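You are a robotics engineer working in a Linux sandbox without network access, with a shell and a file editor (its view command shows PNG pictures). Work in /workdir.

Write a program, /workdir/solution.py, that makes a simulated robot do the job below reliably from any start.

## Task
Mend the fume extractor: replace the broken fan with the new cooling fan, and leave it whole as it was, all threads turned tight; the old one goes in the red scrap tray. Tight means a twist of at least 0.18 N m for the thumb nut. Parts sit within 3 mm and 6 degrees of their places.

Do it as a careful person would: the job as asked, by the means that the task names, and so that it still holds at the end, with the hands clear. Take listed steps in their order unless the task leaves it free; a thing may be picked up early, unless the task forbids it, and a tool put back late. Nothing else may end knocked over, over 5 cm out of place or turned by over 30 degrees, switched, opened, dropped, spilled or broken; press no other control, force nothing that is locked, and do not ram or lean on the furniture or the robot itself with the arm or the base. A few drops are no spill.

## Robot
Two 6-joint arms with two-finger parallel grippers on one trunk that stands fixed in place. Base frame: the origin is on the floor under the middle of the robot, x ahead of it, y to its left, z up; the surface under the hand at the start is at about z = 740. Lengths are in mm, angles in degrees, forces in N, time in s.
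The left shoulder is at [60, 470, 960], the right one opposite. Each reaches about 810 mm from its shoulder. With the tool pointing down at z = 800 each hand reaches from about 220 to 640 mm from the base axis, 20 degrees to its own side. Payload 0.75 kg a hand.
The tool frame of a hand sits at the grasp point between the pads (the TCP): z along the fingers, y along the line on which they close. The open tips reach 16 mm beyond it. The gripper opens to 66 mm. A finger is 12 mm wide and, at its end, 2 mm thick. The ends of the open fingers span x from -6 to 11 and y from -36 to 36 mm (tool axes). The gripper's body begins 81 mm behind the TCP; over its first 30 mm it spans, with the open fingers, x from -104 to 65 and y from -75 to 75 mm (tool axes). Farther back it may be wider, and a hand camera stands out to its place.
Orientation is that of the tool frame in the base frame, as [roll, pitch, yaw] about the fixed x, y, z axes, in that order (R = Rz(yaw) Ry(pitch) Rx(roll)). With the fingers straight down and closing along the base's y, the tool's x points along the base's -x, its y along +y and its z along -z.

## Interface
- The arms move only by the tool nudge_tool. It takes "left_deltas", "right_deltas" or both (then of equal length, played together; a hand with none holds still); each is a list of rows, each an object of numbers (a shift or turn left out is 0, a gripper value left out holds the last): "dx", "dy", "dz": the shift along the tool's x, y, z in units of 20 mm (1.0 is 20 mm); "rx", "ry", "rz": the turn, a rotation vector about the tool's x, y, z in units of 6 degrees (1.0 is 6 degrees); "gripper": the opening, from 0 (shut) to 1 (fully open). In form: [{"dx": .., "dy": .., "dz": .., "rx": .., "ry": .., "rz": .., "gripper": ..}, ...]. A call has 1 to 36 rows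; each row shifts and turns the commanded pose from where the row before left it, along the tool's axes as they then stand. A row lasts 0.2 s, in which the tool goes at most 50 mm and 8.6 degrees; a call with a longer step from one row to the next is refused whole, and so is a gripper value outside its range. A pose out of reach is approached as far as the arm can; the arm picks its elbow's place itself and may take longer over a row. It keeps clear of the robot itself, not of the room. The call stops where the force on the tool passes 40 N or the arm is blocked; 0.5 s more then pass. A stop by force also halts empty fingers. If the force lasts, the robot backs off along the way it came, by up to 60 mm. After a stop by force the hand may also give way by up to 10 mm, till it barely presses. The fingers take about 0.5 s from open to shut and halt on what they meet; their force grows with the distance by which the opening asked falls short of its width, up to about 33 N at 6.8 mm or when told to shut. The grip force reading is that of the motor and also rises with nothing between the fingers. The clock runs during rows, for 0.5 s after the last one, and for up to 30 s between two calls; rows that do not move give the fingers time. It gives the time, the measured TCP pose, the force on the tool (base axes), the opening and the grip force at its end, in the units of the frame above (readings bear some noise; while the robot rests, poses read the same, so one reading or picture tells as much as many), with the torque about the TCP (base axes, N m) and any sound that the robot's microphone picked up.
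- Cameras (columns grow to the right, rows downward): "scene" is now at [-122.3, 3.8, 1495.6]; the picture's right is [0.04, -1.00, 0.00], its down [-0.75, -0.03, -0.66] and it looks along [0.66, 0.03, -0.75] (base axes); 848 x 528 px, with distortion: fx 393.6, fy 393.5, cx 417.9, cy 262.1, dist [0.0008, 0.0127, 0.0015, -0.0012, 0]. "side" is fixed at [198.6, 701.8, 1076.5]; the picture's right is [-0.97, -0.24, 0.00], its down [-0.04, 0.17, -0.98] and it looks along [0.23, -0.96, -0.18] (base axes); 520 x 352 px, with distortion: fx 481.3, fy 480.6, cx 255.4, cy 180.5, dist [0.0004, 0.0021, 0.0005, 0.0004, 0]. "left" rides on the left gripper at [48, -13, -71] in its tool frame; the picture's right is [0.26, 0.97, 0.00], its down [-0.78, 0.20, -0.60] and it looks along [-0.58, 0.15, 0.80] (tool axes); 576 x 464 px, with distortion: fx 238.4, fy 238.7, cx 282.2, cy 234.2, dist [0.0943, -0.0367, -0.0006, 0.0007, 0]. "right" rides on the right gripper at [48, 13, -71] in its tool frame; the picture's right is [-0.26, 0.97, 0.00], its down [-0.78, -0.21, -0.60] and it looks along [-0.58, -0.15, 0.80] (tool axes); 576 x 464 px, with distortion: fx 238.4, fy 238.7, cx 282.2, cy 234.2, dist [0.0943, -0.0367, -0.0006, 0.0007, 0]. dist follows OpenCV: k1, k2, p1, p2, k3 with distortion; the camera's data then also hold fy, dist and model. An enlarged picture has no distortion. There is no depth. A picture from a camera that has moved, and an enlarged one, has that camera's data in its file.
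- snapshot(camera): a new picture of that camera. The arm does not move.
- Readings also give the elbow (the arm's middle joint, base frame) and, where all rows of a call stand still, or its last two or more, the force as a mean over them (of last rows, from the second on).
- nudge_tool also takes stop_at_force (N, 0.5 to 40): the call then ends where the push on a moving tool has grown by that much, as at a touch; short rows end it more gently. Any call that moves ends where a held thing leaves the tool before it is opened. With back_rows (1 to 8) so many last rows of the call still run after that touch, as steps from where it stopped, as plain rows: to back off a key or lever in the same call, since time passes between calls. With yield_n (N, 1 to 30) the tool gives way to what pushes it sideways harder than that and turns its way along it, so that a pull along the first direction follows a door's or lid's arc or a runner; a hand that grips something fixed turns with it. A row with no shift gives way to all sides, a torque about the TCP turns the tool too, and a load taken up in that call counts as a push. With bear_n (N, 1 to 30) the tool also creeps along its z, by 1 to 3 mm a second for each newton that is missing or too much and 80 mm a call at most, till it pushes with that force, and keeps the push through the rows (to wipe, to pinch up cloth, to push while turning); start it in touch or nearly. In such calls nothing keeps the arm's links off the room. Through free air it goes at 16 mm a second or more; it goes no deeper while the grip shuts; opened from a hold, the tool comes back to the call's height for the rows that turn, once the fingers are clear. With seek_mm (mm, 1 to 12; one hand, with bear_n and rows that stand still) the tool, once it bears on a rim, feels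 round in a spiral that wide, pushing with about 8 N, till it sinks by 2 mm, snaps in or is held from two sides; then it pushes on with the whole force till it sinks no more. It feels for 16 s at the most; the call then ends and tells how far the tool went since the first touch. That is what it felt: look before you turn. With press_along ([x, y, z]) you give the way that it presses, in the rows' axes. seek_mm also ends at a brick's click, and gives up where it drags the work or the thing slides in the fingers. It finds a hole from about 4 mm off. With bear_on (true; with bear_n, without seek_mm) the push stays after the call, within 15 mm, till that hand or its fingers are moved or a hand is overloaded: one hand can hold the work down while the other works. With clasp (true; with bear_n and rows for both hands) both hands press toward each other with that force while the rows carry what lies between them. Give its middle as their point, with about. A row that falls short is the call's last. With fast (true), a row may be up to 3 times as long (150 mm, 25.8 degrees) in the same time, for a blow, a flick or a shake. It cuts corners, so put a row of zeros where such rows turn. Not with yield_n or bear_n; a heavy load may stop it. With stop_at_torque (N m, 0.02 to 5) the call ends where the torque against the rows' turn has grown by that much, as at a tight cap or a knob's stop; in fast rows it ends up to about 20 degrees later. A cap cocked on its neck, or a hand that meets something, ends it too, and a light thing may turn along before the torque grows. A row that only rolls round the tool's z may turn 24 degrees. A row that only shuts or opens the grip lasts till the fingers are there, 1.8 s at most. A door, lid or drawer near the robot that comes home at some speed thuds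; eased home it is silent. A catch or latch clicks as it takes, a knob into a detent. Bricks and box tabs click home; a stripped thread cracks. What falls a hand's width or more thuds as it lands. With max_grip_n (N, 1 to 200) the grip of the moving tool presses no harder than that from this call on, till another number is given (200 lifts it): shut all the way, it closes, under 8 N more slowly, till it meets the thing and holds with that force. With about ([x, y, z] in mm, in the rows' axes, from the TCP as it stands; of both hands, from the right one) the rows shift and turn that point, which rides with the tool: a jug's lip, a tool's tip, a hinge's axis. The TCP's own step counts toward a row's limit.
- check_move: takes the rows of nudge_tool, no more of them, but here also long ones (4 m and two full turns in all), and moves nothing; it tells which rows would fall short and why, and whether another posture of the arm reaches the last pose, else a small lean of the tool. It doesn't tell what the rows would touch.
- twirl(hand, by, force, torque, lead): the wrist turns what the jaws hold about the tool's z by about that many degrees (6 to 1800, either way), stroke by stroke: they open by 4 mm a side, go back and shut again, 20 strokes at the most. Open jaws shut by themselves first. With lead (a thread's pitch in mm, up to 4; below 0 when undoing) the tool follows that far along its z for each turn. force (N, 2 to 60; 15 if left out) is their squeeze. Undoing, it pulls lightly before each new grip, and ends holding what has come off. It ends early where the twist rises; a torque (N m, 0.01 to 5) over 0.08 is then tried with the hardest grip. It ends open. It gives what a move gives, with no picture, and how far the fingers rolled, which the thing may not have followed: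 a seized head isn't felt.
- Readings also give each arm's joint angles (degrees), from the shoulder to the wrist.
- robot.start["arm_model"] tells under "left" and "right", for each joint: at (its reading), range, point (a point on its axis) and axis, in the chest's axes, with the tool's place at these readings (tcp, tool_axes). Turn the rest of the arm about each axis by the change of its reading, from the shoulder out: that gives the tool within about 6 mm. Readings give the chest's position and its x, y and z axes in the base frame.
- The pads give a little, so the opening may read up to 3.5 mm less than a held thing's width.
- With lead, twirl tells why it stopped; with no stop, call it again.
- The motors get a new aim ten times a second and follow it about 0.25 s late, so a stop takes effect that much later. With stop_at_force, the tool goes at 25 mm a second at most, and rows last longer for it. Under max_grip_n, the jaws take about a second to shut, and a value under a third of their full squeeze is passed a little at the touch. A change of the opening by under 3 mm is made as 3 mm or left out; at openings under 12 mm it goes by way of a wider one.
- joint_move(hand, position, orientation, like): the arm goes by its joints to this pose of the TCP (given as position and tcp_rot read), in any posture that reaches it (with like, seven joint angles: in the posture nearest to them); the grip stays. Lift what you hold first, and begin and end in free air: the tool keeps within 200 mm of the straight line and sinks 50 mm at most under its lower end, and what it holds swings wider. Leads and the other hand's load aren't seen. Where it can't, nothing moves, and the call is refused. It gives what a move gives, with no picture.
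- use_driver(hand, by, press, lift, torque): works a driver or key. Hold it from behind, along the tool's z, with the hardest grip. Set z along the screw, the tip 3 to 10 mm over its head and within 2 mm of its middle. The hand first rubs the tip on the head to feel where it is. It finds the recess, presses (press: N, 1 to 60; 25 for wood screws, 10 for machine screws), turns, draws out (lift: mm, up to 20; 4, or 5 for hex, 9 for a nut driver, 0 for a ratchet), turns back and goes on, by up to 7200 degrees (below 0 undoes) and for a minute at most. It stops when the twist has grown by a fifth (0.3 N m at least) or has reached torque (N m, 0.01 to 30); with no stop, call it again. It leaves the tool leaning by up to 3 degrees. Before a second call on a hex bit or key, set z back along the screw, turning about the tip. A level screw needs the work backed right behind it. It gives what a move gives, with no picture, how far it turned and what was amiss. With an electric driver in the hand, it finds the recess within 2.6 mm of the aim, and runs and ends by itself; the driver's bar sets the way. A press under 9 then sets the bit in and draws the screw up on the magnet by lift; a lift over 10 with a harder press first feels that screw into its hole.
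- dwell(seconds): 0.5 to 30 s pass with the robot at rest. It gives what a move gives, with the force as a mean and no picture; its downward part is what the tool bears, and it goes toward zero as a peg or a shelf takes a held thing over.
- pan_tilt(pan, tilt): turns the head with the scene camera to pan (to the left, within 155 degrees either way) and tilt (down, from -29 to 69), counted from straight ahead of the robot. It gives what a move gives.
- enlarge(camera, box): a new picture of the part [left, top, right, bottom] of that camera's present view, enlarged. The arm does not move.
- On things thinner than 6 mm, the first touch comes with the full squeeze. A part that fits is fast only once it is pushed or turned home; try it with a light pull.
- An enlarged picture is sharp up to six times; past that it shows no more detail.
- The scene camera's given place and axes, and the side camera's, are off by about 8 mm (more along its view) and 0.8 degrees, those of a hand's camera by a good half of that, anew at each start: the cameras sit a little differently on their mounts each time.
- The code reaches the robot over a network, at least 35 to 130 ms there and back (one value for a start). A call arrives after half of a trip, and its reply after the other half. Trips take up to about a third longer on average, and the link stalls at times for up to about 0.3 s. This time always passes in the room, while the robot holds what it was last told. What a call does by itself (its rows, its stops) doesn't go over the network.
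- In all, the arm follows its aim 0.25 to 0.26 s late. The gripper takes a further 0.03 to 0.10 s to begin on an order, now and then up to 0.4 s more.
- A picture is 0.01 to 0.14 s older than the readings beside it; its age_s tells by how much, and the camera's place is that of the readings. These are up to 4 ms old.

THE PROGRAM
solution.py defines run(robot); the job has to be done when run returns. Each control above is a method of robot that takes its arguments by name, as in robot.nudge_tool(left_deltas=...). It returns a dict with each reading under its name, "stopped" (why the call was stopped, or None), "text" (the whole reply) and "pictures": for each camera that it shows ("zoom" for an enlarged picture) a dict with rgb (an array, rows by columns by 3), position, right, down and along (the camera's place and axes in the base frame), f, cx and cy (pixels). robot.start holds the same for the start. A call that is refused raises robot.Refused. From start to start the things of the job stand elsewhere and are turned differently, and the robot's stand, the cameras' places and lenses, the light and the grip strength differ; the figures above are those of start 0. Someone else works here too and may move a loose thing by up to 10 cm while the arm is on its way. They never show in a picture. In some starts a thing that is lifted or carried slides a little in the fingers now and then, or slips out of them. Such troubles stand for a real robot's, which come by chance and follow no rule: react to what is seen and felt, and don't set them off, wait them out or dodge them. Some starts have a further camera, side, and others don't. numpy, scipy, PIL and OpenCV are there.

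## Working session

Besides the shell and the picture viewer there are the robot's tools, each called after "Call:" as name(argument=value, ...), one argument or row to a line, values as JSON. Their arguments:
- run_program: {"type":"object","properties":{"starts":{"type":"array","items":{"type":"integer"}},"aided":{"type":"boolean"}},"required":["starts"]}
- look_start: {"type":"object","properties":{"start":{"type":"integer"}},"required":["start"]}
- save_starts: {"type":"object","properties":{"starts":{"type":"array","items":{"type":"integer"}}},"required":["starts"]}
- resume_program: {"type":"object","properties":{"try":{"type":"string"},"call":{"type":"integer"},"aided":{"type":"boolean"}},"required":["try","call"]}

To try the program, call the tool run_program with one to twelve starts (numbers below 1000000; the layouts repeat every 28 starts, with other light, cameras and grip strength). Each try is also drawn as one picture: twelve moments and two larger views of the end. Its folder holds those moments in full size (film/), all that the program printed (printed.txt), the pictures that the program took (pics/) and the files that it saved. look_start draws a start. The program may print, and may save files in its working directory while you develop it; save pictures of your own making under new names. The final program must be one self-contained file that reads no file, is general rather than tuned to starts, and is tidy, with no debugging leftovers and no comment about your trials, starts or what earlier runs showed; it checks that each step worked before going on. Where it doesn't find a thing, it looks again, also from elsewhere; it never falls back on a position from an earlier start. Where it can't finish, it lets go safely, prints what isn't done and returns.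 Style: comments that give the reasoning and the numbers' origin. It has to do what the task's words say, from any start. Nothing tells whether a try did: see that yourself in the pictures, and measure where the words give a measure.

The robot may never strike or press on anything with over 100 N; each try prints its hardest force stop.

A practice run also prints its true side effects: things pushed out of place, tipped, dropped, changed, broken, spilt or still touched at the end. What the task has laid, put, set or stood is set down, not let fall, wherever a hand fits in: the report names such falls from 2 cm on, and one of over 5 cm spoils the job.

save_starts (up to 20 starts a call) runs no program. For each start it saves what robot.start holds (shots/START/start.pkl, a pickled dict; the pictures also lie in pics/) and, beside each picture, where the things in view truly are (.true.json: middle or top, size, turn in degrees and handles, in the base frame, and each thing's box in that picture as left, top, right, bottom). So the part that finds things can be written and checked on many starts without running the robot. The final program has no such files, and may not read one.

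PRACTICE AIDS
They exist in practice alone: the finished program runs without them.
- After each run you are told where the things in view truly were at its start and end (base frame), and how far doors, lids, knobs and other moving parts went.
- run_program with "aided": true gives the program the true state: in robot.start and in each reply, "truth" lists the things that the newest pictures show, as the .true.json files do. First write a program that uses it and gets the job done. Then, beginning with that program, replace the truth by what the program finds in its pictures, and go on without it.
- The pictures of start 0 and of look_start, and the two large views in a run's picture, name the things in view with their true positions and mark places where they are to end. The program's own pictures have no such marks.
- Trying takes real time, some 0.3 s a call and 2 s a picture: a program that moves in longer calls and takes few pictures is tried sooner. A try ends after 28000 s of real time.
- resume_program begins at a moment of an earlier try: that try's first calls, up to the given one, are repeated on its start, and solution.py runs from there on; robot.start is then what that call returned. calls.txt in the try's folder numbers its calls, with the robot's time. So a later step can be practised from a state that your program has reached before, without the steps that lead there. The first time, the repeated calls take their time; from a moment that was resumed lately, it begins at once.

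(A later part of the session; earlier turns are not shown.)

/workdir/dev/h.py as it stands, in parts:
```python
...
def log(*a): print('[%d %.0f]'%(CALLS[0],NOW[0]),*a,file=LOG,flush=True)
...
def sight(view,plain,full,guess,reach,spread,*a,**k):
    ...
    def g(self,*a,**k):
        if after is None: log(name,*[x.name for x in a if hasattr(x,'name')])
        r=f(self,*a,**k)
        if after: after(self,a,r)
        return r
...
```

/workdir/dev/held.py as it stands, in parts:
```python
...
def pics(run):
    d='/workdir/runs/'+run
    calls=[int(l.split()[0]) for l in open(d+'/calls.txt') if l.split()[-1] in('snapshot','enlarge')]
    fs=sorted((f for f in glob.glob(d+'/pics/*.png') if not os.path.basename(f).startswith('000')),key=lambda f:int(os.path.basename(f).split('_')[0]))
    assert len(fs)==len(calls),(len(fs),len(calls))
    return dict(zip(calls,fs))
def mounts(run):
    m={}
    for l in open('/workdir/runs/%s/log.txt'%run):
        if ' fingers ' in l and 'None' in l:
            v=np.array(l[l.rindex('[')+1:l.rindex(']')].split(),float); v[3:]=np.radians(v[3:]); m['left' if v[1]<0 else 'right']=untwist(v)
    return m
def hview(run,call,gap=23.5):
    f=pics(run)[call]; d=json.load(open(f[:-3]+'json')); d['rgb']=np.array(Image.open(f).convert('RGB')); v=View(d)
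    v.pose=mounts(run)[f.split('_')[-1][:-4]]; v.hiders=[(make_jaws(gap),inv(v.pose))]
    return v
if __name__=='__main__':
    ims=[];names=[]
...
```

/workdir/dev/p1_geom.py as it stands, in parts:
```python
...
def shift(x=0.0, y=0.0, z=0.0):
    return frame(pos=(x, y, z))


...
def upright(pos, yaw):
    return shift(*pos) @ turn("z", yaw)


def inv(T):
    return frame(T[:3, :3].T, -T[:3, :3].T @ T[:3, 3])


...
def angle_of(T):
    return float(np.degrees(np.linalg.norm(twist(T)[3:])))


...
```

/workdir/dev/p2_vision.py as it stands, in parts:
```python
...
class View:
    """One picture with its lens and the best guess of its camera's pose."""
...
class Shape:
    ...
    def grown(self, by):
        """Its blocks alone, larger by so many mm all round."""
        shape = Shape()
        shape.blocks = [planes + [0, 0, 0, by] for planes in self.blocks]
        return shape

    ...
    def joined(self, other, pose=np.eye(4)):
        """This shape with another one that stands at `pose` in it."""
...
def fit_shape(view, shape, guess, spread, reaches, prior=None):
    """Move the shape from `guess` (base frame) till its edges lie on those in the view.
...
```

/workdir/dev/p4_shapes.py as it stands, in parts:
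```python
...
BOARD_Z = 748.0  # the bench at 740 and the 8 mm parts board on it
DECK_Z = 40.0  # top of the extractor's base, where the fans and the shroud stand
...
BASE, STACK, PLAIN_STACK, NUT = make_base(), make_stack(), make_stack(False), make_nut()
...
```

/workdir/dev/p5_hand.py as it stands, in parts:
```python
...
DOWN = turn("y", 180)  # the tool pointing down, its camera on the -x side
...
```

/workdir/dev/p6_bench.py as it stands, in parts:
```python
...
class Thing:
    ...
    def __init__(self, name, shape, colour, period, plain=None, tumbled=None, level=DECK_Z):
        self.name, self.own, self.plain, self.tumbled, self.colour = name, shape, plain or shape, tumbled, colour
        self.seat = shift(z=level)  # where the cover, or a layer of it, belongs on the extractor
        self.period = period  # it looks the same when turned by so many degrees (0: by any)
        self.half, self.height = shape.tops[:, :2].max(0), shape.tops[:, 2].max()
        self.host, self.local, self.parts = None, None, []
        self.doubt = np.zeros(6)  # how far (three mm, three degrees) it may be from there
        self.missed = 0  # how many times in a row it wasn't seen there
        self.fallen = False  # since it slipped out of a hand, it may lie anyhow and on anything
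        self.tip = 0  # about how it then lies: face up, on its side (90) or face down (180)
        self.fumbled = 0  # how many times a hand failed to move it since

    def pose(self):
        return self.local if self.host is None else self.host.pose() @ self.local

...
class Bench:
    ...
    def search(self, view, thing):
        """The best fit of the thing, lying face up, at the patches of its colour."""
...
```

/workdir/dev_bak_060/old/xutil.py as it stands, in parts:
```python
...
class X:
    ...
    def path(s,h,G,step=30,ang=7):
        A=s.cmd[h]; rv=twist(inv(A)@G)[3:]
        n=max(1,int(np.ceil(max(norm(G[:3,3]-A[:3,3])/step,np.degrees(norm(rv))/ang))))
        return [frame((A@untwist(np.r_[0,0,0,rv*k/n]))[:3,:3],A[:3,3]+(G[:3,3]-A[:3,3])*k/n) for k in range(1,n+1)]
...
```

```bash
cd /workdir/dev; cat p5_hand.py; cat p1_geom.py | sed -n 1,90p
```

```text
# ----------------------------------------------------------------------------------------------
# One arm: where it truly is, and how it gets somewhere
# ----------------------------------------------------------------------------------------------

DOWN = turn("y", 180)  # the tool pointing down, its camera on the -x side
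ROW_KEYS = ("dx", "dy", "dz", "rx", "ry", "rz")
ARM, WRIST = 605.0, 199.7  # from the shoulder to the wrist when stretched, and from there to the TCP
# Degrees by which each joint stays behind its command, measured by moving to and fro at 500 mm
# of reach: SAG whichever way it moved, DRAG in the way it moved.
SAG = np.array([0.0, -1.25, -0.37, 0.0, 0.0, 0.0])
DRAG = np.array([0.11, 0.93, 0.48, 0.17, 0.24, 0.12])
STIFFNESS = np.array([200.0, 200.0, 200.0, 40.0, 40.0, 10.0])  # N m per radian


class Trouble(Exception):
    """A step did not go as planned."""


class Link:
    """The robot with its latest readings."""

    def __init__(self, robot):
        self.robot, self.state = robot, robot.start

    def call(self, name, **arguments):
        try:
            reply = getattr(self.robot, name)(**arguments)
        except self.robot.Refused as refusal:
            raise Trouble(f"{name} was refused: {refusal}") from None
        if "left_position" in reply:
            self.state = reply
        return reply

    def picture(self, camera, box=None):
        if box is None:
            return View(self.call("snapshot", camera=camera)["pictures"][camera])
        return View(self.call("enlarge", camera=camera, box=[int(round(b)) for b in box])["pictures"]["zoom"])


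class Hand:
    def __init__(self, link, name):
        self.link, self.name, self.side = link, name, 1 if name == "left" else -1
        start = link.state
        chest = frame(np.array(start["chest axes"], float).T, start["chest position"])
        self.chain = Chain(start["arm_model"][name], chest)
        self.aim = self.chain.home.copy()  # the commanded pose, as joint angles
        self.mount = shift(48, -13 * self.side, -71) @ turn("xyz", [-36.64, 0, 90 - 14.84 * self.side])
        # The true pose is that of the readings with six joint offsets (radians) and a shift (mm).
        self.error = np.zeros(9)
        self.doubt = np.diag(np.r_[np.radians([0.6, 0.6, 0.8, 2, 2, 3]), 15, 15, 6] ** 2)
        self.fixed_at = self.angles()
        self.sag, self.drag = np.zeros(6), np.ones(6)  # how this arm differs from SAG and DRAG
        self.heading = np.zeros(6)  # which way each joint is being pulled
        self.camera = View(start["pictures"][name])

    def read(self, what):
        return self.link.state[f"{self.name}_{what}"]

    def angles(self):
        return np.array(self.read("joint angles"), float)[self.chain.used]

    def fine_angles(self):
        """The joint angles that go with the pose reading, which is the finer one in position."""
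        q = self.chain.solve(self.reading(), self.angles())
        return self.angles() if q is None else q

    def gap(self):
        return float(self.read("finger_gap"))

    def reading(self):
        return shift(*self.read("position")) @ turn("xyz", self.read("tcp_rot"))

    def pose_at(self, q):
        """Where the tool truly is at these joint readings."""
        return shift(*self.error[6:]) @ self.chain.pose(q + np.degrees(self.error[:6]))

    def angles_at(self, goal, q):
        """The joint readings near q at which it is truly at the goal, or None."""
        offsets = np.degrees(self.error[:6])
        q = self.chain.solve(shift(*-self.error[6:]) @ goal, q + offsets)
        return None if q is None else q - offsets

    def pose(self):
        """Where the tool truly is now."""
        q = self.angles()
        return self.pose_at(q) @ inv(self.chain.pose(q)) @ self.reading()

    def wrist(self, goals):
        """The way from the shoulder to the wrist, for one pose of the tool or many."""
        return goals[..., :3, 3] - WRIST * goals[..., :3, 2] - self.error[6:] - self.chain.points[1]

    def bearing(self, goals):
        wrist = self.wrist(goals)
        return np.degrees(np.arctan2(wrist[..., 1], wrist[..., 0]))

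    def posture(self, goals):
        """About how far the wrist is bent down and its last joint is turned from the middle.

        Upper arm and forearm are nearly of one length, which tells the forearm's way."""
        wrist = self.wrist(goals)
        across, stretch = unit(np.cross(UP, wrist)), np.minimum(np.linalg.norm(wrist, axis=-1, keepdims=True) / ARM, 1)
        forearm = stretch * unit(wrist) + np.sqrt(1 - stretch ** 2) * np.cross(across, unit(wrist))
        hinge = np.cross(forearm, goals[..., :3, 2])
        bend = np.arctan2(np.sum(hinge * across, -1), np.sum(forearm * goals[..., :3, 2], -1))
        roll = np.arctan2(-np.sum(hinge * goals[..., :3, 0], -1), np.sum(hinge * goals[..., :3, 1], -1))
        return np.degrees(bend), np.degrees(roll)

    def slack(self, goals):
        """By how many mm the wrist stays within the stretched arm's length."""
        return ARM - np.linalg.norm(self.wrist(goals), axis=-1)

    def drawn_in(self, goal, slack):
        """The goal, moved level toward the shoulder as far as it takes to have that slack."""
        wrist = self.wrist(goal)
        beyond = norm(wrist[:2]) - np.sqrt((ARM - slack) ** 2 - wrist[2] ** 2)
        return shift(*-max(beyond, 0) * unit(wrist[:2])) @ goal

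    def solve(self, goal):
        """The joint readings for a goal, with the elbow up and the wrist bent down."""
        guess = [-self.side * self.bearing(goal), 15, 75, 0, 90, np.clip(self.side * self.posture(goal)[1], -170, 170)]
        q = self.angles_at(goal, np.array(guess)) if self.slack(goal) > 3 else None
        if q is None or np.any((q < self.chain.range[:, 0] + 1) | (q > self.chain.range[:, 1] - 1)):
            raise Trouble(f"the {self.name} hand can't reach {np.round(goal[:3, 3])}")
        return q

    def rows(self, start, end):
        """The rows from one command to the next, each with the command that it ends at."""
        rolls = np.allclose(start[:5], end[:5], atol=1e-9)
        most = 23.5 if rolls else 8.0  # a row may turn by 8.6 degrees, or roll by 24, and go 50 mm
        for count in itertools.count(max(1, int(np.ceil(np.abs(end - start).max() / most)))):
            aims = np.linspace(start, end, count + 1)
            poses = [self.chain.pose(q) for q in aims]
            steps = np.array([twist(inv(before) @ after) for before, after in zip(poses, poses[1:])])
            steps[:, 3:] = np.degrees(steps[:, 3:])
            if all(norm(step[:3]) < 45 and norm(step[3:]) < most + 0.1 for step in steps):
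                rows = [dict(zip(ROW_KEYS, (step / [20, 20, 20, 6, 6, 6]).tolist())) for step in steps]
                return [({"rz": row["rz"]} if rolls else row, aim) for row, aim in zip(rows, aims[1:])]

    def play(self, path, opening=None, **options):
        """Command joint angles one after the other; a lone number in the path is a gap for the fingers.

        opening: a gap that they take on the way. Tells whether an asked-for stop on torque came."""
        plan, aim, self.heading = [], self.aim, np.zeros(6)
        for end in path:
            plan += [({"gripper": min(end / 66, 1.0)}, aim)] if np.isscalar(end) else self.rows(aim, end)
            aim = plan[-1][1]
        if opening is not None:
            plan[0][0]["gripper"] = opening / 66
        for first in range(0, len(plan), 36):
            rows, aims = zip(*plan[first:first + 36])
            stopped = self.link.call("nudge_tool", **{f"{self.name}_deltas": list(rows)}, **options)["stopped"]
            self.aim = aims[-1]
            if stopped:
                self.rebase()
                if "torque" in stopped and "stop_at_torque" in options:
                    return True
                raise Trouble(f"the {self.name} hand was stopped: {stopped}")
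        return False

    def line(self, start, end, step, level):
        """Joint angles along a straight line, in steps that fit a row.

        A leaning tool that turns round by its last joint would tip its load. With `level` the lean
        turns round with it, and the arm draws in where that takes more reach."""
        A, B = self.pose_at(start), self.pose_at(end)
        poses = [self.pose_at(q) for q in np.linspace(start, end, 5)]
        turned = sum(angle_of(inv(a) @ b) for a, b in zip(poses, poses[1:]))
        count = max(1, int(np.ceil(max(norm(B[:3, 3] - A[:3, 3]) / step, turned / 7.0))))
        path = []
        for share in np.arange(1, count + 1) / count:
            q, mean = start + share * (end - start), A + share * (B - A)
            goal = frame(self.pose_at(q)[:3, :3], mean[:3, 3])
            if level:
                up = goal[:3, :3] @ unit(mean[2, :3])
                goal[:3, :3] = Rotation.from_rotvec(unit(np.cross(up, UP)) * np.arccos(min(up[2], 1))).as_matrix() @ goal[:3, :3]
                goal = self.drawn_in(goal, min(self.slack(A), self.slack(B), 20))
            straight = self.angles_at(goal, q)
            path.append(q if straight is None else straight)
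        return path

    def friction(self, q):
        """A joint comes to rest short of its command: by a sag, plus a drag in the way it moved."""
        _, points, _ = self.chain.joints(q)
        load = norm((points[4] - points[1])[:2]) / 500  # the shoulder's grows with the arm's lever
        return SAG * [1, load, 1, 1, 1, 1] + self.sag, DRAG * [1, load, 1, 1, 1, 1] * self.drag

    def rest(self):
        """The command that holds the arm where it is, with no joint pulling."""
        q = self.fine_angles()
        return q + self.friction(q)[0]

    def pushing(self, q, force):
        """What to add to the command so that the tool pushes with this force (N, base axes)."""
        T, points, axes = self.chain.joints(q)
        return np.degrees(np.cross(axes, T[:3, 3] - points) @ force / 1000 / STIFFNESS)

    def rebase(self):
        """Rows only add to the last command, so set that to a known pose."""
        self.aim = self.rest()
        pose = self.chain.pose(self.aim)
        self.link.call("joint_move", hand=self.name, position=pose[:3, 3].tolist(),
                       orientation=Rotation.from_matrix(pose[:3, :3]).as_euler("xyz", degrees=True).tolist(),
                       like=[float(a) for a in self.read("joint angles")])

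    def move(self, *goals, opening=None, step=30.0, force=None, level=False):
        """Go along straight lines, each joint commanded ahead by what its friction holds back.

        force: what the tool is to push with. Without one it touches nothing, so a miss tells of friction."""
        path, aims = [self.fine_angles()], []
        for goal in goals:
            first = len(path) - 1
            path += self.line(path[-1], self.solve(goal), step, level)
            for k in range(first + 1, len(path)):
                sag, drag = self.friction(path[k])
                heading = np.clip((path[k] - path[max(first, k - 8)]) / 0.08, -1, 1)
                aims.append(path[k] + sag + heading * drag + (0 if force is None else self.pushing(path[k], force)))
        self.play(aims + aims[-1:], opening)
        self.heading = np.trunc(heading)
        if force is None:
            short = np.clip(path[-1] - self.fine_angles(), -DRAG, DRAG)
            self.sag += 0.2 * short
            self.drag = np.clip(self.drag + 0.1 * heading * short / DRAG, 0.5, 1.6)

    def miss(self, goal):
        return self.pose()[:3, 3] - goal[:3, 3]

    def creep(self, change):
        """Turn the joints by small angles. One that goes on as before keeps its lag, so friction doesn't matter."""
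        q, way = self.fine_angles(), np.sign(change) * (np.abs(change) > 0.02)
        sag, drag = self.friction(q)
        heading = np.where(way == 0, self.heading, way)
        self.play([np.where(way == 0, self.aim, np.where(way == self.heading, self.aim, q + sag + 0.7 * way * drag) + change)] * 2)
        self.heading = heading

    def trim(self, pose, goal, sink=0.0):
        """Bring a pose that rides with the tool to the goal, sideways and in yaw, and `sink` mm down.

        The wrist does the former, since its short lever gives the finest steps, and the shoulder the latter."""
        _, points, axes = self.chain.joints(self.fine_angles())
        slopes = np.vstack([np.radians(np.cross(axes, pose[:3, 3] - self.error[6:] - points)).T, axes[:, 2]])
        change = np.array([0, -sink / slopes[2, 1], 0, 0, 0, 0])
        miss = np.r_[pose[:3, 3] - goal[:3, 3], np.degrees(twist(pose @ inv(goal))[5])] + slopes @ change
        change[3:] = np.linalg.solve(slopes[[0, 1, 3], 3:], -miss[[0, 1, 3]])
        self.creep(change)

    def place(self, goal, step=8.0, within=0.8, height=1.5, tries=4):
        """Move, and correct till the tool is so near sideways and in height; after so many tries, only a gross miss."""
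        for tried in range(tries + 3):
            miss, lax = self.miss(goal), 1 if tried < tries else 2.5
            if max(abs(miss[2]) / height, norm(miss[:2]) / 2.5, angle_of(inv(goal) @ self.pose()) / 2) > lax:
                self.move(goal, step=step)
            elif norm(miss[:2]) > within and tried < tries:
                self.trim(self.pose(), goal)

    def seek(self):
        """Press the load straight down and feel round in a small spiral till it sinks."""
        self.link.call("nudge_tool", **{f"{self.name}_deltas": [{"dz": 0.0}] * 4}, bear_n=6, seek_mm=3,
                       press_along=(-self.reading()[2, :3]).tolist())
        self.rebase()

    def rolled(self, aim, angle):
        """The command that rolls the tool about its z; a positive angle tightens a thread."""
        return aim - [0, 0, 0, 0, 0, self.side * angle]

    def view(self, box=None):
        view = self.link.picture(self.name, box)
        view.pose = self.pose() @ self.mount
        view.hiders = [(make_jaws(self.gap()), inv(self.mount))]
        return view

    def close_view(self, points):
        """An enlarged picture that holds these points."""
        self.camera.pose = self.pose() @ self.mount
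        return self.view(self.camera.box(points, 14))

    def find_fingers(self, least):
        """Learn how the camera sits on its mount from where it sees the open fingers, if that share of their edges fits."""
        view, fingers = self.view([150, 110, 430, 300]), make_fingers(self.gap())
        view.pose, view.hiders = self.mount, []
        fits = [fit_shape(view, fingers, slide_shape(view, fingers, shift(z=depth), 13)[0], [5, 5, 5, 0.4, 0.4, 0.4],
                          (4, 3, 2, 1, 0.6, 0.5), np.eye(4)) for depth in range(-15, 16, 3)]
        fit = max(fits, key=lambda fit: fit.share)
        if fit.share < least:
            raise Trouble(f"the {self.name} hand's camera does not show its fingers well")
        self.mount = inv(fit.pose) @ self.mount

    def fix(self, view, expected, doubt, fit):
        """A thing was expected here, within `doubt` (three mm, three degrees), and seen at fit.pose.

        Shares the difference between the arm's error and the thing (a Kalman step); gives its new pose."""
        q = self.angles()
        moved = min(1.0, 0.15 + np.abs(q - self.fixed_at).max() / 25)
        # The joints' play and sag change with the posture; the wrist's play is about 1.3 degrees.
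        self.doubt += np.diag(np.r_[np.radians([0.25, 0.25, 0.3, 0.7, 0.7, 0.5]), 1, 1, 1] ** 2) * moved ** 2
        _, points, axes = self.chain.joints(q + np.degrees(self.error[:6]))
        back = expected[:3, :3].T
        slopes = np.zeros((6, 9))
        slopes[:3, :6] = back @ np.cross(axes, expected[:3, 3] - self.error[6:] - points).T
        slopes[3:, :6] = back @ axes.T
        slopes[:3, 6:] = back
        loose = np.diag(np.r_[doubt[:3], np.radians(doubt[3:])] ** 2)
        weight = fit.information @ np.linalg.inv(np.eye(6) + loose @ fit.information)
        self.doubt = np.linalg.inv(np.linalg.inv(self.doubt) + slopes.T @ weight @ slopes)
        seen, before, step = inv(view.pose) @ fit.pose, self.error.copy(), np.zeros(9)
        for _ in range(4):
            miss = twist(inv(expected) @ self.pose() @ self.mount @ seen) - slopes @ step
            step = -self.doubt @ slopes.T @ weight @ miss
            self.error = before + step
        self.fixed_at, view.pose = q, self.pose() @ self.mount
        return expected @ untwist(loose @ weight @ twist(inv(expected) @ view.pose @ seen))
import contextlib
import itertools

import cv2
import numpy as np
from scipy.spatial import ConvexHull
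from scipy.spatial.transform import Rotation

# ----------------------------------------------------------------------------------------------
# Frames. A pose is a 4 x 4 matrix; lengths are in mm, angles in degrees unless a name says "rad".
# ----------------------------------------------------------------------------------------------


def frame(rot=None, pos=(0, 0, 0)):
    T = np.eye(4)
    if rot is not None:
        T[:3, :3] = rot
    T[:3, 3] = pos
    return T


def shift(x=0.0, y=0.0, z=0.0):
    return frame(pos=(x, y, z))


def turn(axes, angles):
    return frame(Rotation.from_euler(axes, angles, degrees=True).as_matrix())


def upright(pos, yaw):
    return shift(*pos) @ turn("z", yaw)


def inv(T):
    return frame(T[:3, :3].T, -T[:3, :3].T @ T[:3, 3])


def apply(T, points):
    return np.asarray(points, float) @ T[:3, :3].T + T[:3, 3]


def levelled(T, z):
    return upright((T[0, 3], T[1, 3], z), yaw_of(T))


def between(A, B, share):
    return frame((A @ untwist(share * twist(inv(A) @ B)))[:3, :3], A[:3, 3] + share * (B[:3, 3] - A[:3, 3]))


def twist(T):
    """A small pose as six numbers: its shift, then its rotation vector in radians."""
    return np.r_[T[:3, 3], Rotation.from_matrix(T[:3, :3]).as_rotvec()]


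def untwist(v):
    return frame(Rotation.from_rotvec(v[3:]).as_matrix(), v[:3])


def yaw_of(T):
    return float(np.degrees(np.arctan2(T[1, 0], T[0, 0])))


def tilt_of(T):
    """Angle between the pose's z axis and the vertical, whichever way it points."""
    return float(np.degrees(np.arccos(min(1.0, abs(T[2, 2])))))


def angle_of(T):
    return float(np.degrees(np.linalg.norm(twist(T)[3:])))


def near(A, B, distance, angle):
    return norm(A[:3, 3] - B[:3, 3]) < distance and angle_of(inv(A) @ B) < angle


def wrap(angle, period=360.0):
    return (angle + period / 2) % period - period / 2


def norm(v):
    return float(np.linalg.norm(v))


def unit(v):
    v = np.asarray(v, float)
    return v / np.maximum(np.linalg.norm(v, axis=-1, keepdims=True), 1e-9)
```

```bash
cd /workdir/dev; cat > t49.py <<'E'
from held import *
import time
def cases(run):
    base=None; step=None; prev=''; out=[]; load=None; n=0
    for l in open('/workdir/runs/%s/log.txt'%run):
        m=re.match(r'\[(\d+) ',l)
        if not m: continue
        c=int(m.group(1))
        if ' STEP ' in l: step=int(l.split(' STEP ')[1].split()[0]); n=0
        m=re.search(r' T .*base\[(-?\d+),(-?\d+),\d+\]/(-?[\d.]+)',l)
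        if m: base=[float(x) for x in m.groups()]
        if ' load ' in l: load=(c,np.array(l[l.index('[',3)+1:l.rindex(']')].split(),float))
        if step in(9,10) and 'fit look extractor' in l and load and load[0]==c and n<2:
            n+=1; out.append((c,step,n,base,load[1],float(l.split('extractor')[1].split()[0])))
    return out
def setup(run,c,step,base,load):
    v=hview(run,c,24.8); mount=v.pose
    f=pics(run)[c]; d=json.load(open(f[:-3]+'json')); d['rgb']=v.rgb; v.pose=View(d).pose
    v.hiders.append((NUT.grown(2),inv(mount)@shift(*load)@DOWN))
    B=upright((base[0],base[1],BOARD_Z),base[2])
    return v,B
full=BASE.joined(STACK,shift(z=DECK_Z)); plain=BASE.joined(PLAIN_STACK,shift(z=DECK_Z))
sp=[10,10,10,6,6,6]; fine=(3,2,1.5,.8,.6)
if __name__=='__main__':
  for d in sorted(glob.glob('/workdir/runs/'+sys.argv[1])):
    run=os.path.basename(d)
    for c,step,n,base,load,sh in cases(run):
        try: v,B=setup(run,c,step,base,load)
        except Exception as e: print(run,'skip',e); break
        f0=sight(v,plain,full,B,40,[20,20,10,6,6,6])
        fs=[f0]+[sight(v,plain,full,f0.pose@shift(k*8.594),6,sp,tries=0) for k in(-2,-1,1,2)]
        b=max(fs,key=lambda f:f.share)
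        t=time.time()
        al=[fit_shape(v,full,b.pose@shift(k*8.594),sp,fine) for k in(-1,1)]; t=time.time()-t
        def pl(f): g=fit_shape(v,plain,f.pose,[1e-3]*6,(.6,)); return '%.2f/%d'%(g.share,g.count)
        print(run[-3:],c,step,n,'run %.2f best %.2f/%d pl %s |'%(sh,b.share,b.count,pl(b)),' | '.join('%.2f/%d pl %s dx %.1f a %.1f'%(f.share,f.count,pl(f),(inv(b.pose)@f.pose)[0,3],angle_of(inv(b.pose)@f.pose)) for f in al),'%.2fs'%t)
E
python3 t49.py '070_*'
```

```text
299 285 9 1 run 0.93 best 0.93/359 pl 0.89/211 | 0.80/299 pl 0.70/155 dx -13.5 a 2.4 | 0.77/288 pl 0.64/152 dx 5.8 a 1.4 0.03s
299 287 9 2 run 0.95 best 0.95/280 pl 0.93/207 | 0.80/250 pl 0.77/181 dx -9.4 a 0.3 | 0.82/217 pl 0.77/158 dx 6.3 a 1.1 0.03s
299 410 10 1 run 0.89 best 0.90/227 pl 0.86/145 | 0.47/120 pl 0.32/56 dx -7.4 a 0.6 | 0.56/122 pl 0.42/56 dx 9.1 a 0.3 0.03s
299 412 10 2 run 0.88 best 0.91/278 pl 0.83/141 | 0.64/204 pl 0.40/67 dx -3.2 a 2.5 | 0.57/170 pl 0.28/49 dx 9.6 a 0.4 0.03s
300 305 9 1 run 0.92 best 0.94/233 pl 0.90/139 | 0.80/215 pl 0.75/124 dx -16.2 a 3.7 | 0.80/184 pl 0.69/103 dx 11.5 a 1.5 0.03s
300 307 9 2 run 0.95 best 0.95/165 pl 0.94/128 | 0.78/153 pl 0.77/116 dx -8.2 a 0.4 | 0.87/124 pl 0.84/97 dx 15.2 a 3.8 0.03s
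300 439 10 1 run 0.89 best 0.88/78 pl 0.85/62 | 0.38/35 pl 0.31/27 dx -10.6 a 0.7 | 0.48/50 pl 0.42/32 dx 9.1 a 0.9 0.02s
300 441 10 2 run 0.78 best 0.80/63 pl 0.81/57 | 0.24/21 pl 0.17/15 dx -7.9 a 0.7 | 0.29/26 pl 0.30/22 dx 10.6 a 1.8 0.02s
301 326 9 1 run 0.86 best 0.87/206 pl 0.83/148 | 0.42/105 pl 0.30/54 dx -7.0 a 0.6 | 0.42/99 pl 0.28/50 dx 9.6 a 0.4 0.03s
301 328 9 2 run 0.90 best 0.90/228 pl 0.86/153 | 0.48/123 pl 0.31/56 dx -7.3 a 0.5 | 0.49/121 pl 0.30/51 dx 9.4 a 0.3 0.03s
301 453 10 1 run 0.93 best 0.93/190 pl 0.80/56 | 0.84/150 pl 0.57/38 dx -8.6 a 0.0 | 0.80/179 pl 0.65/45 dx 8.4 a 0.1 0.03s
301 455 10 2 run 0.94 best 0.94/162 pl 0.80/43 | 0.89/131 pl 0.67/34 dx -8.6 a 0.0 | 0.80/158 pl 0.68/39 dx 8.5 a 0.1 0.03s
302 274 9 1 run 0.92 best 0.93/245 pl 0.89/155 | 0.47/123 pl 0.28/49 dx -7.9 a 0.3 | 0.47/129 pl 0.26/45 dx 8.2 a 0.3 0.03s
302 276 9 2 run 0.92 best 0.93/283 pl 0.88/152 | 0.54/160 pl 0.26/46 dx -8.8 a 0.2 | 0.58/182 pl 0.38/65 dx 2.8 a 2.9 0.03s
302 408 10 1 run 0.91 best 0.94/223 pl 0.92/163 | 0.76/171 pl 0.69/121 dx -14.2 a 2.9 | 0.92/209 pl 0.86/133 dx -3.3 a 5.9 0.03s
302 410 10 2 run 0.89 best 0.99/157 pl 0.98/133 | 0.80/117 pl 0.67/101 dx -5.7 a 1.6 | 0.75/134 pl 0.77/111 dx 14.4 a 3.2 0.03s
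303 261 9 1 run 0.98 best 0.98/277 pl 0.97/191 | 0.51/148 pl 0.38/76 dx -8.9 a 0.1 | 0.52/149 pl 0.37/72 dx 8.4 a 0.0 0.03s
303 263 9 2 run 0.94 best 0.94/286 pl 0.90/161 | 0.55/162 pl 0.30/53 dx -8.5 a 0.0 | 0.55/173 pl 0.28/48 dx 8.4 a 0.1 0.03s
303 391 10 1 run 0.94 best 1.00/346 pl 0.99/117 | 0.95/308 pl 0.89/101 dx -8.7 a 0.1 | 0.89/325 pl 0.86/105 dx 8.3 a 0.2 0.03s
303 393 10 2 run 0.97 best 1.00/273 pl 1.00/74 | 0.97/247 pl 0.90/62 dx -8.6 a 0.1 | 0.92/259 pl 0.82/65 dx 8.6 a 0.0 0.03s
304 277 9 1 run 0.96 best 0.96/393 pl 0.93/201 | 0.82/347 pl 0.73/165 dx -7.4 a 0.6 | 0.78/319 pl 0.63/144 dx 8.3 a 0.3 0.03s
304 279 9 2 run 0.95 best 0.95/310 pl 0.93/219 | 0.79/268 pl 0.75/183 dx -10.2 a 0.6 | 0.85/256 pl 0.79/176 dx 7.5 a 0.5 0.03s
304 413 10 1 run 0.88 best 0.88/135 pl 0.84/98 | 0.37/65 pl 0.24/36 dx -7.3 a 0.7 | 0.59/87 pl 0.48/47 dx 7.1 a 0.9 0.03s
304 415 10 2 run 0.88 best 0.89/148 pl 0.86/119 | 0.38/58 pl 0.27/35 dx -6.6 a 1.1 | 0.46/70 pl 0.34/39 dx 9.1 a 0.5 0.03s
305 274 9 1 run 0.95 best 0.96/258 pl 0.93/168 | 0.48/127 pl 0.32/56 dx -8.9 a 0.2 | 0.48/136 pl 0.29/52 dx 8.2 a 0.1 0.03s
305 276 9 2 run 0.94 best 0.94/299 pl 0.89/155 | 0.57/173 pl 0.26/46 dx -9.5 a 0.5 | 0.57/187 pl 0.26/43 dx 7.7 a 0.4 0.03s
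305 407 10 1 run 0.91 best 0.95/445 pl 0.89/185 | 0.86/400 pl 0.76/154 dx -9.2 a 0.4 | 0.84/393 pl 0.71/154 dx 8.0 a 0.4 0.03s
305 409 10 2 run 0.99 best 0.83/269 pl 0.94/122 | 0.73/235 pl 0.80/98 dx -8.5 a 0.1 | 0.70/229 pl 0.70/99 dx 8.8 a 0.1 0.04s
306 265 9 1 run 0.84 best 0.84/121 pl 0.80/89 | 0.46/75 pl 0.35/41 dx -8.5 a 1.1 | 0.34/55 pl 0.23/32 dx 7.2 a 1.9 0.04s
306 267 9 2 run 0.95 best 0.84/128 pl 0.88/108 | 0.49/74 pl 0.40/46 dx -9.7 a 1.8 | 0.44/66 pl 0.34/44 dx 6.9 a 2.1 0.03s
306 400 10 1 run 0.95 best 0.98/116 pl 0.98/84 | 0.49/60 pl 0.37/37 dx -9.6 a 0.6 | 0.67/109 pl 0.64/76 dx 7.7 a 0.4 0.03s
306 402 10 2 run 0.93 best 0.94/105 pl 0.92/93 | 0.30/36 pl 0.28/32 dx -8.7 a 0.2 | 0.51/50 pl 0.49/39 dx 7.8 a 0.5 0.03s
307 279 9 1 run 0.94 best 0.94/259 pl 0.90/159 | 0.46/125 pl 0.27/49 dx -9.8 a 0.6 | 0.50/146 pl 0.29/51 dx 7.1 a 0.7 0.03s
307 281 9 2 run 0.93 best 0.93/293 pl 0.87/151 | 0.54/164 pl 0.24/43 dx -10.6 a 1.0 | 0.56/185 pl 0.25/43 dx 6.6 a 0.9 0.03s
307 402 10 1 run 0.99 best 0.99/324 pl 0.98/179 | 0.86/264 pl 0.77/136 dx -8.7 a 0.1 | 0.85/283 pl 0.78/144 dx 10.6 a 1.0 0.03s
307 404 10 2 run 1.00 best 0.84/180 pl 0.98/146 | 0.71/140 pl 0.79/113 dx -9.7 a 0.7 | 0.69/160 pl 0.80/126 dx 8.9 a 0.1 0.03s
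308 306 9 1 run 0.96 best 0.96/301 pl 0.92/152 | 0.84/273 pl 0.78/133 dx -14.3 a 2.8 | 0.80/256 pl 0.65/122 dx 5.5 a 1.5 0.03s
308 308 9 2 run 0.92 best 0.92/233 pl 0.90/177 | 0.75/196 pl 0.71/141 dx -12.1 a 1.6 | 0.77/184 pl 0.71/137 dx 6.9 a 0.9 0.03s
308 438 10 1 run 0.94 best 0.94/189 pl 0.91/138 | 0.45/89 pl 0.32/51 dx -7.0 a 0.9 | 0.56/110 pl 0.46/60 dx 7.1 a 0.9 0.03s
308 440 10 2 run 0.90 best 0.91/165 pl 0.89/138 | 0.39/62 pl 0.32/45 dx -8.6 a 0.2 | 0.47/76 pl 0.40/50 dx 6.9 a 0.8 0.03s
309 268 9 1 run 0.94 best 0.94/255 pl 0.92/177 | 0.48/131 pl 0.36/70 dx -8.2 a 0.1 | 0.51/142 pl 0.37/70 dx 9.0 a 0.0 0.03s
309 270 9 2 run 0.95 best 0.95/299 pl 0.91/159 | 0.58/175 pl 0.31/54 dx -7.6 a 0.3 | 0.57/189 pl 0.30/50 dx 9.2 a 0.3 0.03s
309 399 10 1 run 0.94 best 0.94/414 pl 0.90/246 | 0.81/346 pl 0.71/190 dx -7.4 a 0.6 | 0.82/368 pl 0.76/209 dx 11.2 a 1.4 0.03s
309 401 10 2 run 0.94 best 0.94/318 pl 0.92/250 | 0.76/267 pl 0.72/209 dx -1.8 a 3.5 | 0.80/279 pl 0.78/212 dx 14.2 a 2.6 0.03s
310 264 9 1 run 0.95 best 0.95/269 pl 0.93/176 | 0.52/144 pl 0.37/71 dx -8.2 a 0.1 | 0.52/155 pl 0.35/66 dx 8.7 a 0.3 0.03s
310 266 9 2 run 0.94 best 0.94/296 pl 0.89/149 | 0.58/171 pl 0.25/43 dx -7.5 a 0.5 | 0.57/186 pl 0.25/40 dx 9.4 a 0.5 0.03s
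310 393 10 1 run 0.98 best 0.98/354 pl 0.96/196 | 0.83/280 pl 0.73/140 dx -6.4 a 1.1 | 0.83/285 pl 0.75/139 dx 13.7 a 2.5 0.03s
310 395 10 2 run 0.94 best 0.94/256 pl 0.89/186 | 0.78/193 pl 0.71/136 dx -6.0 a 1.2 | 0.75/208 pl 0.71/144 dx 12.6 a 2.0 0.03s
```

```bash
cd /workdir/dev; (python3 t49.py '068_*' > /tmp/a1.txt; python3 t49.py '062_*' >> /tmp/a1.txt) & (python3 t49.py '067_*' > /tmp/a2.txt; python3 t49.py '064_*' >> /tmp/a2.txt; python3 t49.py '061_*' >> /tmp/a2.txt); wait; cat /tmp/a1.txt /tmp/a2.txt | python3 -c "
import sys,re
n=0
for l in sys.stdin:
    if 'skip' in l: print(l.strip()); continue
    n+=1
    p=l.split('|'); b=float(p[0].split('best ')[1].split('/')[0]); r=float(p[0].split('run ')[1].split()[0])
    a=max(float(x.split('/')[0]) for x in p[1:])
    if b-a<0.08 or b-r>0.04: print(l.strip())
print(n)"
```

```text
287 413 10 1 run 0.97 best 0.97/347 pl 0.96/221 | 0.89/304 pl 0.83/192 dx -11.0 a 1.3 | 0.84/329 pl 0.81/205 dx 8.0 a 0.3 0.03s
291 424 9 2 run 0.93 best 0.84/179 pl 0.59/48 | 0.73/174 pl 0.51/43 dx -8.1 a 0.3 | 0.81/150 pl 0.54/41 dx 9.4 a 0.5 0.03s
294 322 9 2 run 0.93 best 0.69/61 pl 0.81/56 | 0.67/43 pl 0.71/42 dx -13.7 a 3.9 | 0.68/80 pl 0.84/66 dx 13.7 a 4.0 0.02s
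295 261 9 2 run 0.79 best 0.93/218 pl 0.92/174 | 0.78/213 pl 0.77/168 dx -7.5 a 0.6 | 0.85/187 pl 0.82/151 dx 12.8 a 2.2 0.03s
296 256 9 1 run 0.85 best 0.90/133 pl 0.91/101 | 0.40/64 pl 0.32/31 dx -8.2 a 1.5 | 0.34/55 pl 0.22/30 dx 5.3 a 2.9 0.03s
297 476 10 2 run 0.99 best 0.99/354 pl 0.98/160 | 0.91/312 pl 0.88/132 dx -7.8 a 0.5 | 0.87/311 pl 0.79/139 dx 9.5 a 0.5 0.05s
298 408 10 2 run 0.83 best 0.87/159 pl 0.86/130 | 0.34/56 pl 0.23/33 dx -8.8 a 0.6 | 0.35/64 pl 0.28/42 dx 9.9 a 1.1 0.03s
241 420 10 2 run 0.99 best 0.99/371 pl 0.99/151 | 0.93/328 pl 0.87/122 dx -8.8 a 0.1 | 0.89/332 pl 0.81/127 dx 8.4 a 0.1 0.03s
243 425 10 1 run 0.90 best 0.95/104 pl 0.88/72 | 0.30/45 pl 0.24/32 dx -5.1 a 2.6 | 0.48/60 pl 0.41/36 dx 11.8 a 2.3 0.03s
245 428 10 2 run 0.92 best 0.92/164 pl 0.75/41 | 0.88/132 pl 0.63/31 dx -8.2 a 0.3 | 0.79/160 pl 0.65/37 dx 8.9 a 0.2 0.03s
246 414 10 1 run 0.85 best 0.99/225 pl 0.99/148 | 0.91/185 pl 0.87/123 dx -13.1 a 2.7 | 0.83/205 pl 0.82/129 dx 9.7 a 0.6 0.03s
246 416 10 2 run 0.88 best 0.93/188 pl 0.92/170 | 0.92/152 pl 0.91/140 dx -13.7 a 4.4 | 0.79/177 pl 0.81/158 dx 1.5 a 4.6 0.03s
247 412 10 2 run 0.98 best 0.98/278 pl 0.92/86 | 0.93/222 pl 0.74/52 dx -8.6 a 0.1 | 0.88/247 pl 0.73/56 dx 8.7 a 0.2 0.03s
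249 430 10 1 run 0.92 best 0.97/272 pl 0.96/158 | 0.83/222 pl 0.73/120 dx -4.8 a 2.0 | 0.82/243 pl 0.76/129 dx 13.0 a 2.3 0.03s
249 432 10 2 run 0.94 best 0.96/224 pl 0.94/151 | 0.88/181 pl 0.83/120 dx -6.6 a 1.3 | 0.76/187 pl 0.70/116 dx 13.1 a 2.7 0.03s
277 417 10 1 run 0.94 best 0.86/301 pl 0.92/160 | 0.71/240 pl 0.68/114 dx -11.9 a 1.6 | 0.79/277 pl 0.70/122 dx 14.0 a 2.7 0.03s
280 269 9 1 run 0.91 best 0.92/249 pl 0.85/134 | 0.81/236 pl 0.75/124 dx -13.2 a 2.3 | 0.91/255 pl 0.90/167 dx -2.2 a 5.2 0.03s
280 395 10 1 run 0.85 best 0.82/361 pl 0.76/135 | 0.75/315 pl 0.71/110 dx -7.4 a 0.6 | 0.71/311 pl 0.57/102 dx 9.8 a 0.7 0.03s
280 397 10 2 run 0.95 best 0.95/370 pl 0.87/122 | 0.90/331 pl 0.77/99 dx -9.1 a 0.3 | 0.86/339 pl 0.71/105 dx 8.3 a 0.2 0.03s
282 392 10 1 run 0.99 best 0.99/251 pl 0.98/151 | 0.91/213 pl 0.85/126 dx -10.2 a 0.9 | 0.83/235 pl 0.79/134 dx 5.5 a 1.7 0.03s
286 266 9 2 run 0.79 best 0.86/132 pl 0.82/113 | 0.39/52 pl 0.33/36 dx -9.9 a 1.0 | 0.34/45 pl 0.28/35 dx 7.0 a 1.2 0.03s
254 401 10 2 run 0.91 best 0.98/189 pl 0.97/142 | 0.71/143 pl 0.64/107 dx -9.0 a 0.4 | 0.77/158 pl 0.75/116 dx 14.9 a 3.0 0.03s
259 440 10 1 run 0.98 best 0.98/212 pl 0.97/145 | 0.91/174 pl 0.87/117 dx -13.2 a 2.5 | 0.83/194 pl 0.81/127 dx 10.8 a 1.3 0.03s
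260 398 10 1 run 0.88 best 0.92/251 pl 0.87/159 | 0.43/117 pl 0.25/46 dx -8.0 a 0.5 | 0.44/116 pl 0.27/48 dx 9.1 a 0.4 0.03s
262 404 10 2 run 0.99 best 0.92/302 pl 0.84/120 | 0.92/273 pl 0.83/106 dx -8.5 a 0.1 | 0.99/350 pl 0.97/155 dx 7.3 a 0.7 0.03s
263 260 9 2 run 0.99 best 0.99/227 pl 0.97/64 | 0.87/215 pl 0.80/52 dx -8.8 a 0.2 | 0.92/193 pl 0.76/52 dx 8.3 a 0.2 0.03s
263 393 10 1 run 0.90 best 0.91/174 pl 0.98/136 | 0.89/177 pl 0.85/145 dx 2.7 a 5.7 | 0.79/169 pl 0.79/121 dx 17.3 a 4.8 0.03s
232 388 10 1 run 0.98 best 0.98/227 pl 0.95/93 | 0.90/181 pl 0.77/69 dx -8.4 a 0.1 | 0.86/215 pl 0.84/80 dx 8.2 a 0.2 0.03s
232 390 10 2 run 0.92 best 0.92/156 pl 0.75/39 | 0.89/129 pl 0.65/32 dx -8.2 a 0.2 | 0.79/155 pl 0.68/38 dx 8.6 a 0.0 0.03s
235 289 9 2 run 0.96 best 0.96/374 pl 0.88/119 | 0.88/339 pl 0.77/111 dx -9.1 a 0.3 | 0.91/343 pl 0.79/101 dx 8.2 a 0.2 0.03s
238 316 9 2 run 1.00 best 1.00/243 pl 1.00/66 | 0.95/207 pl 0.83/52 dx -8.2 a 0.2 | 0.88/232 pl 0.77/55 dx 8.9 a 0.2 0.03s
239 241 9 1 run 0.91 best 0.91/214 pl 0.98/148 | 0.79/202 pl 0.75/123 dx -19.3 a 5.4 | 0.88/226 pl 0.83/161 dx -2.7 a 5.4 0.03s
240
```

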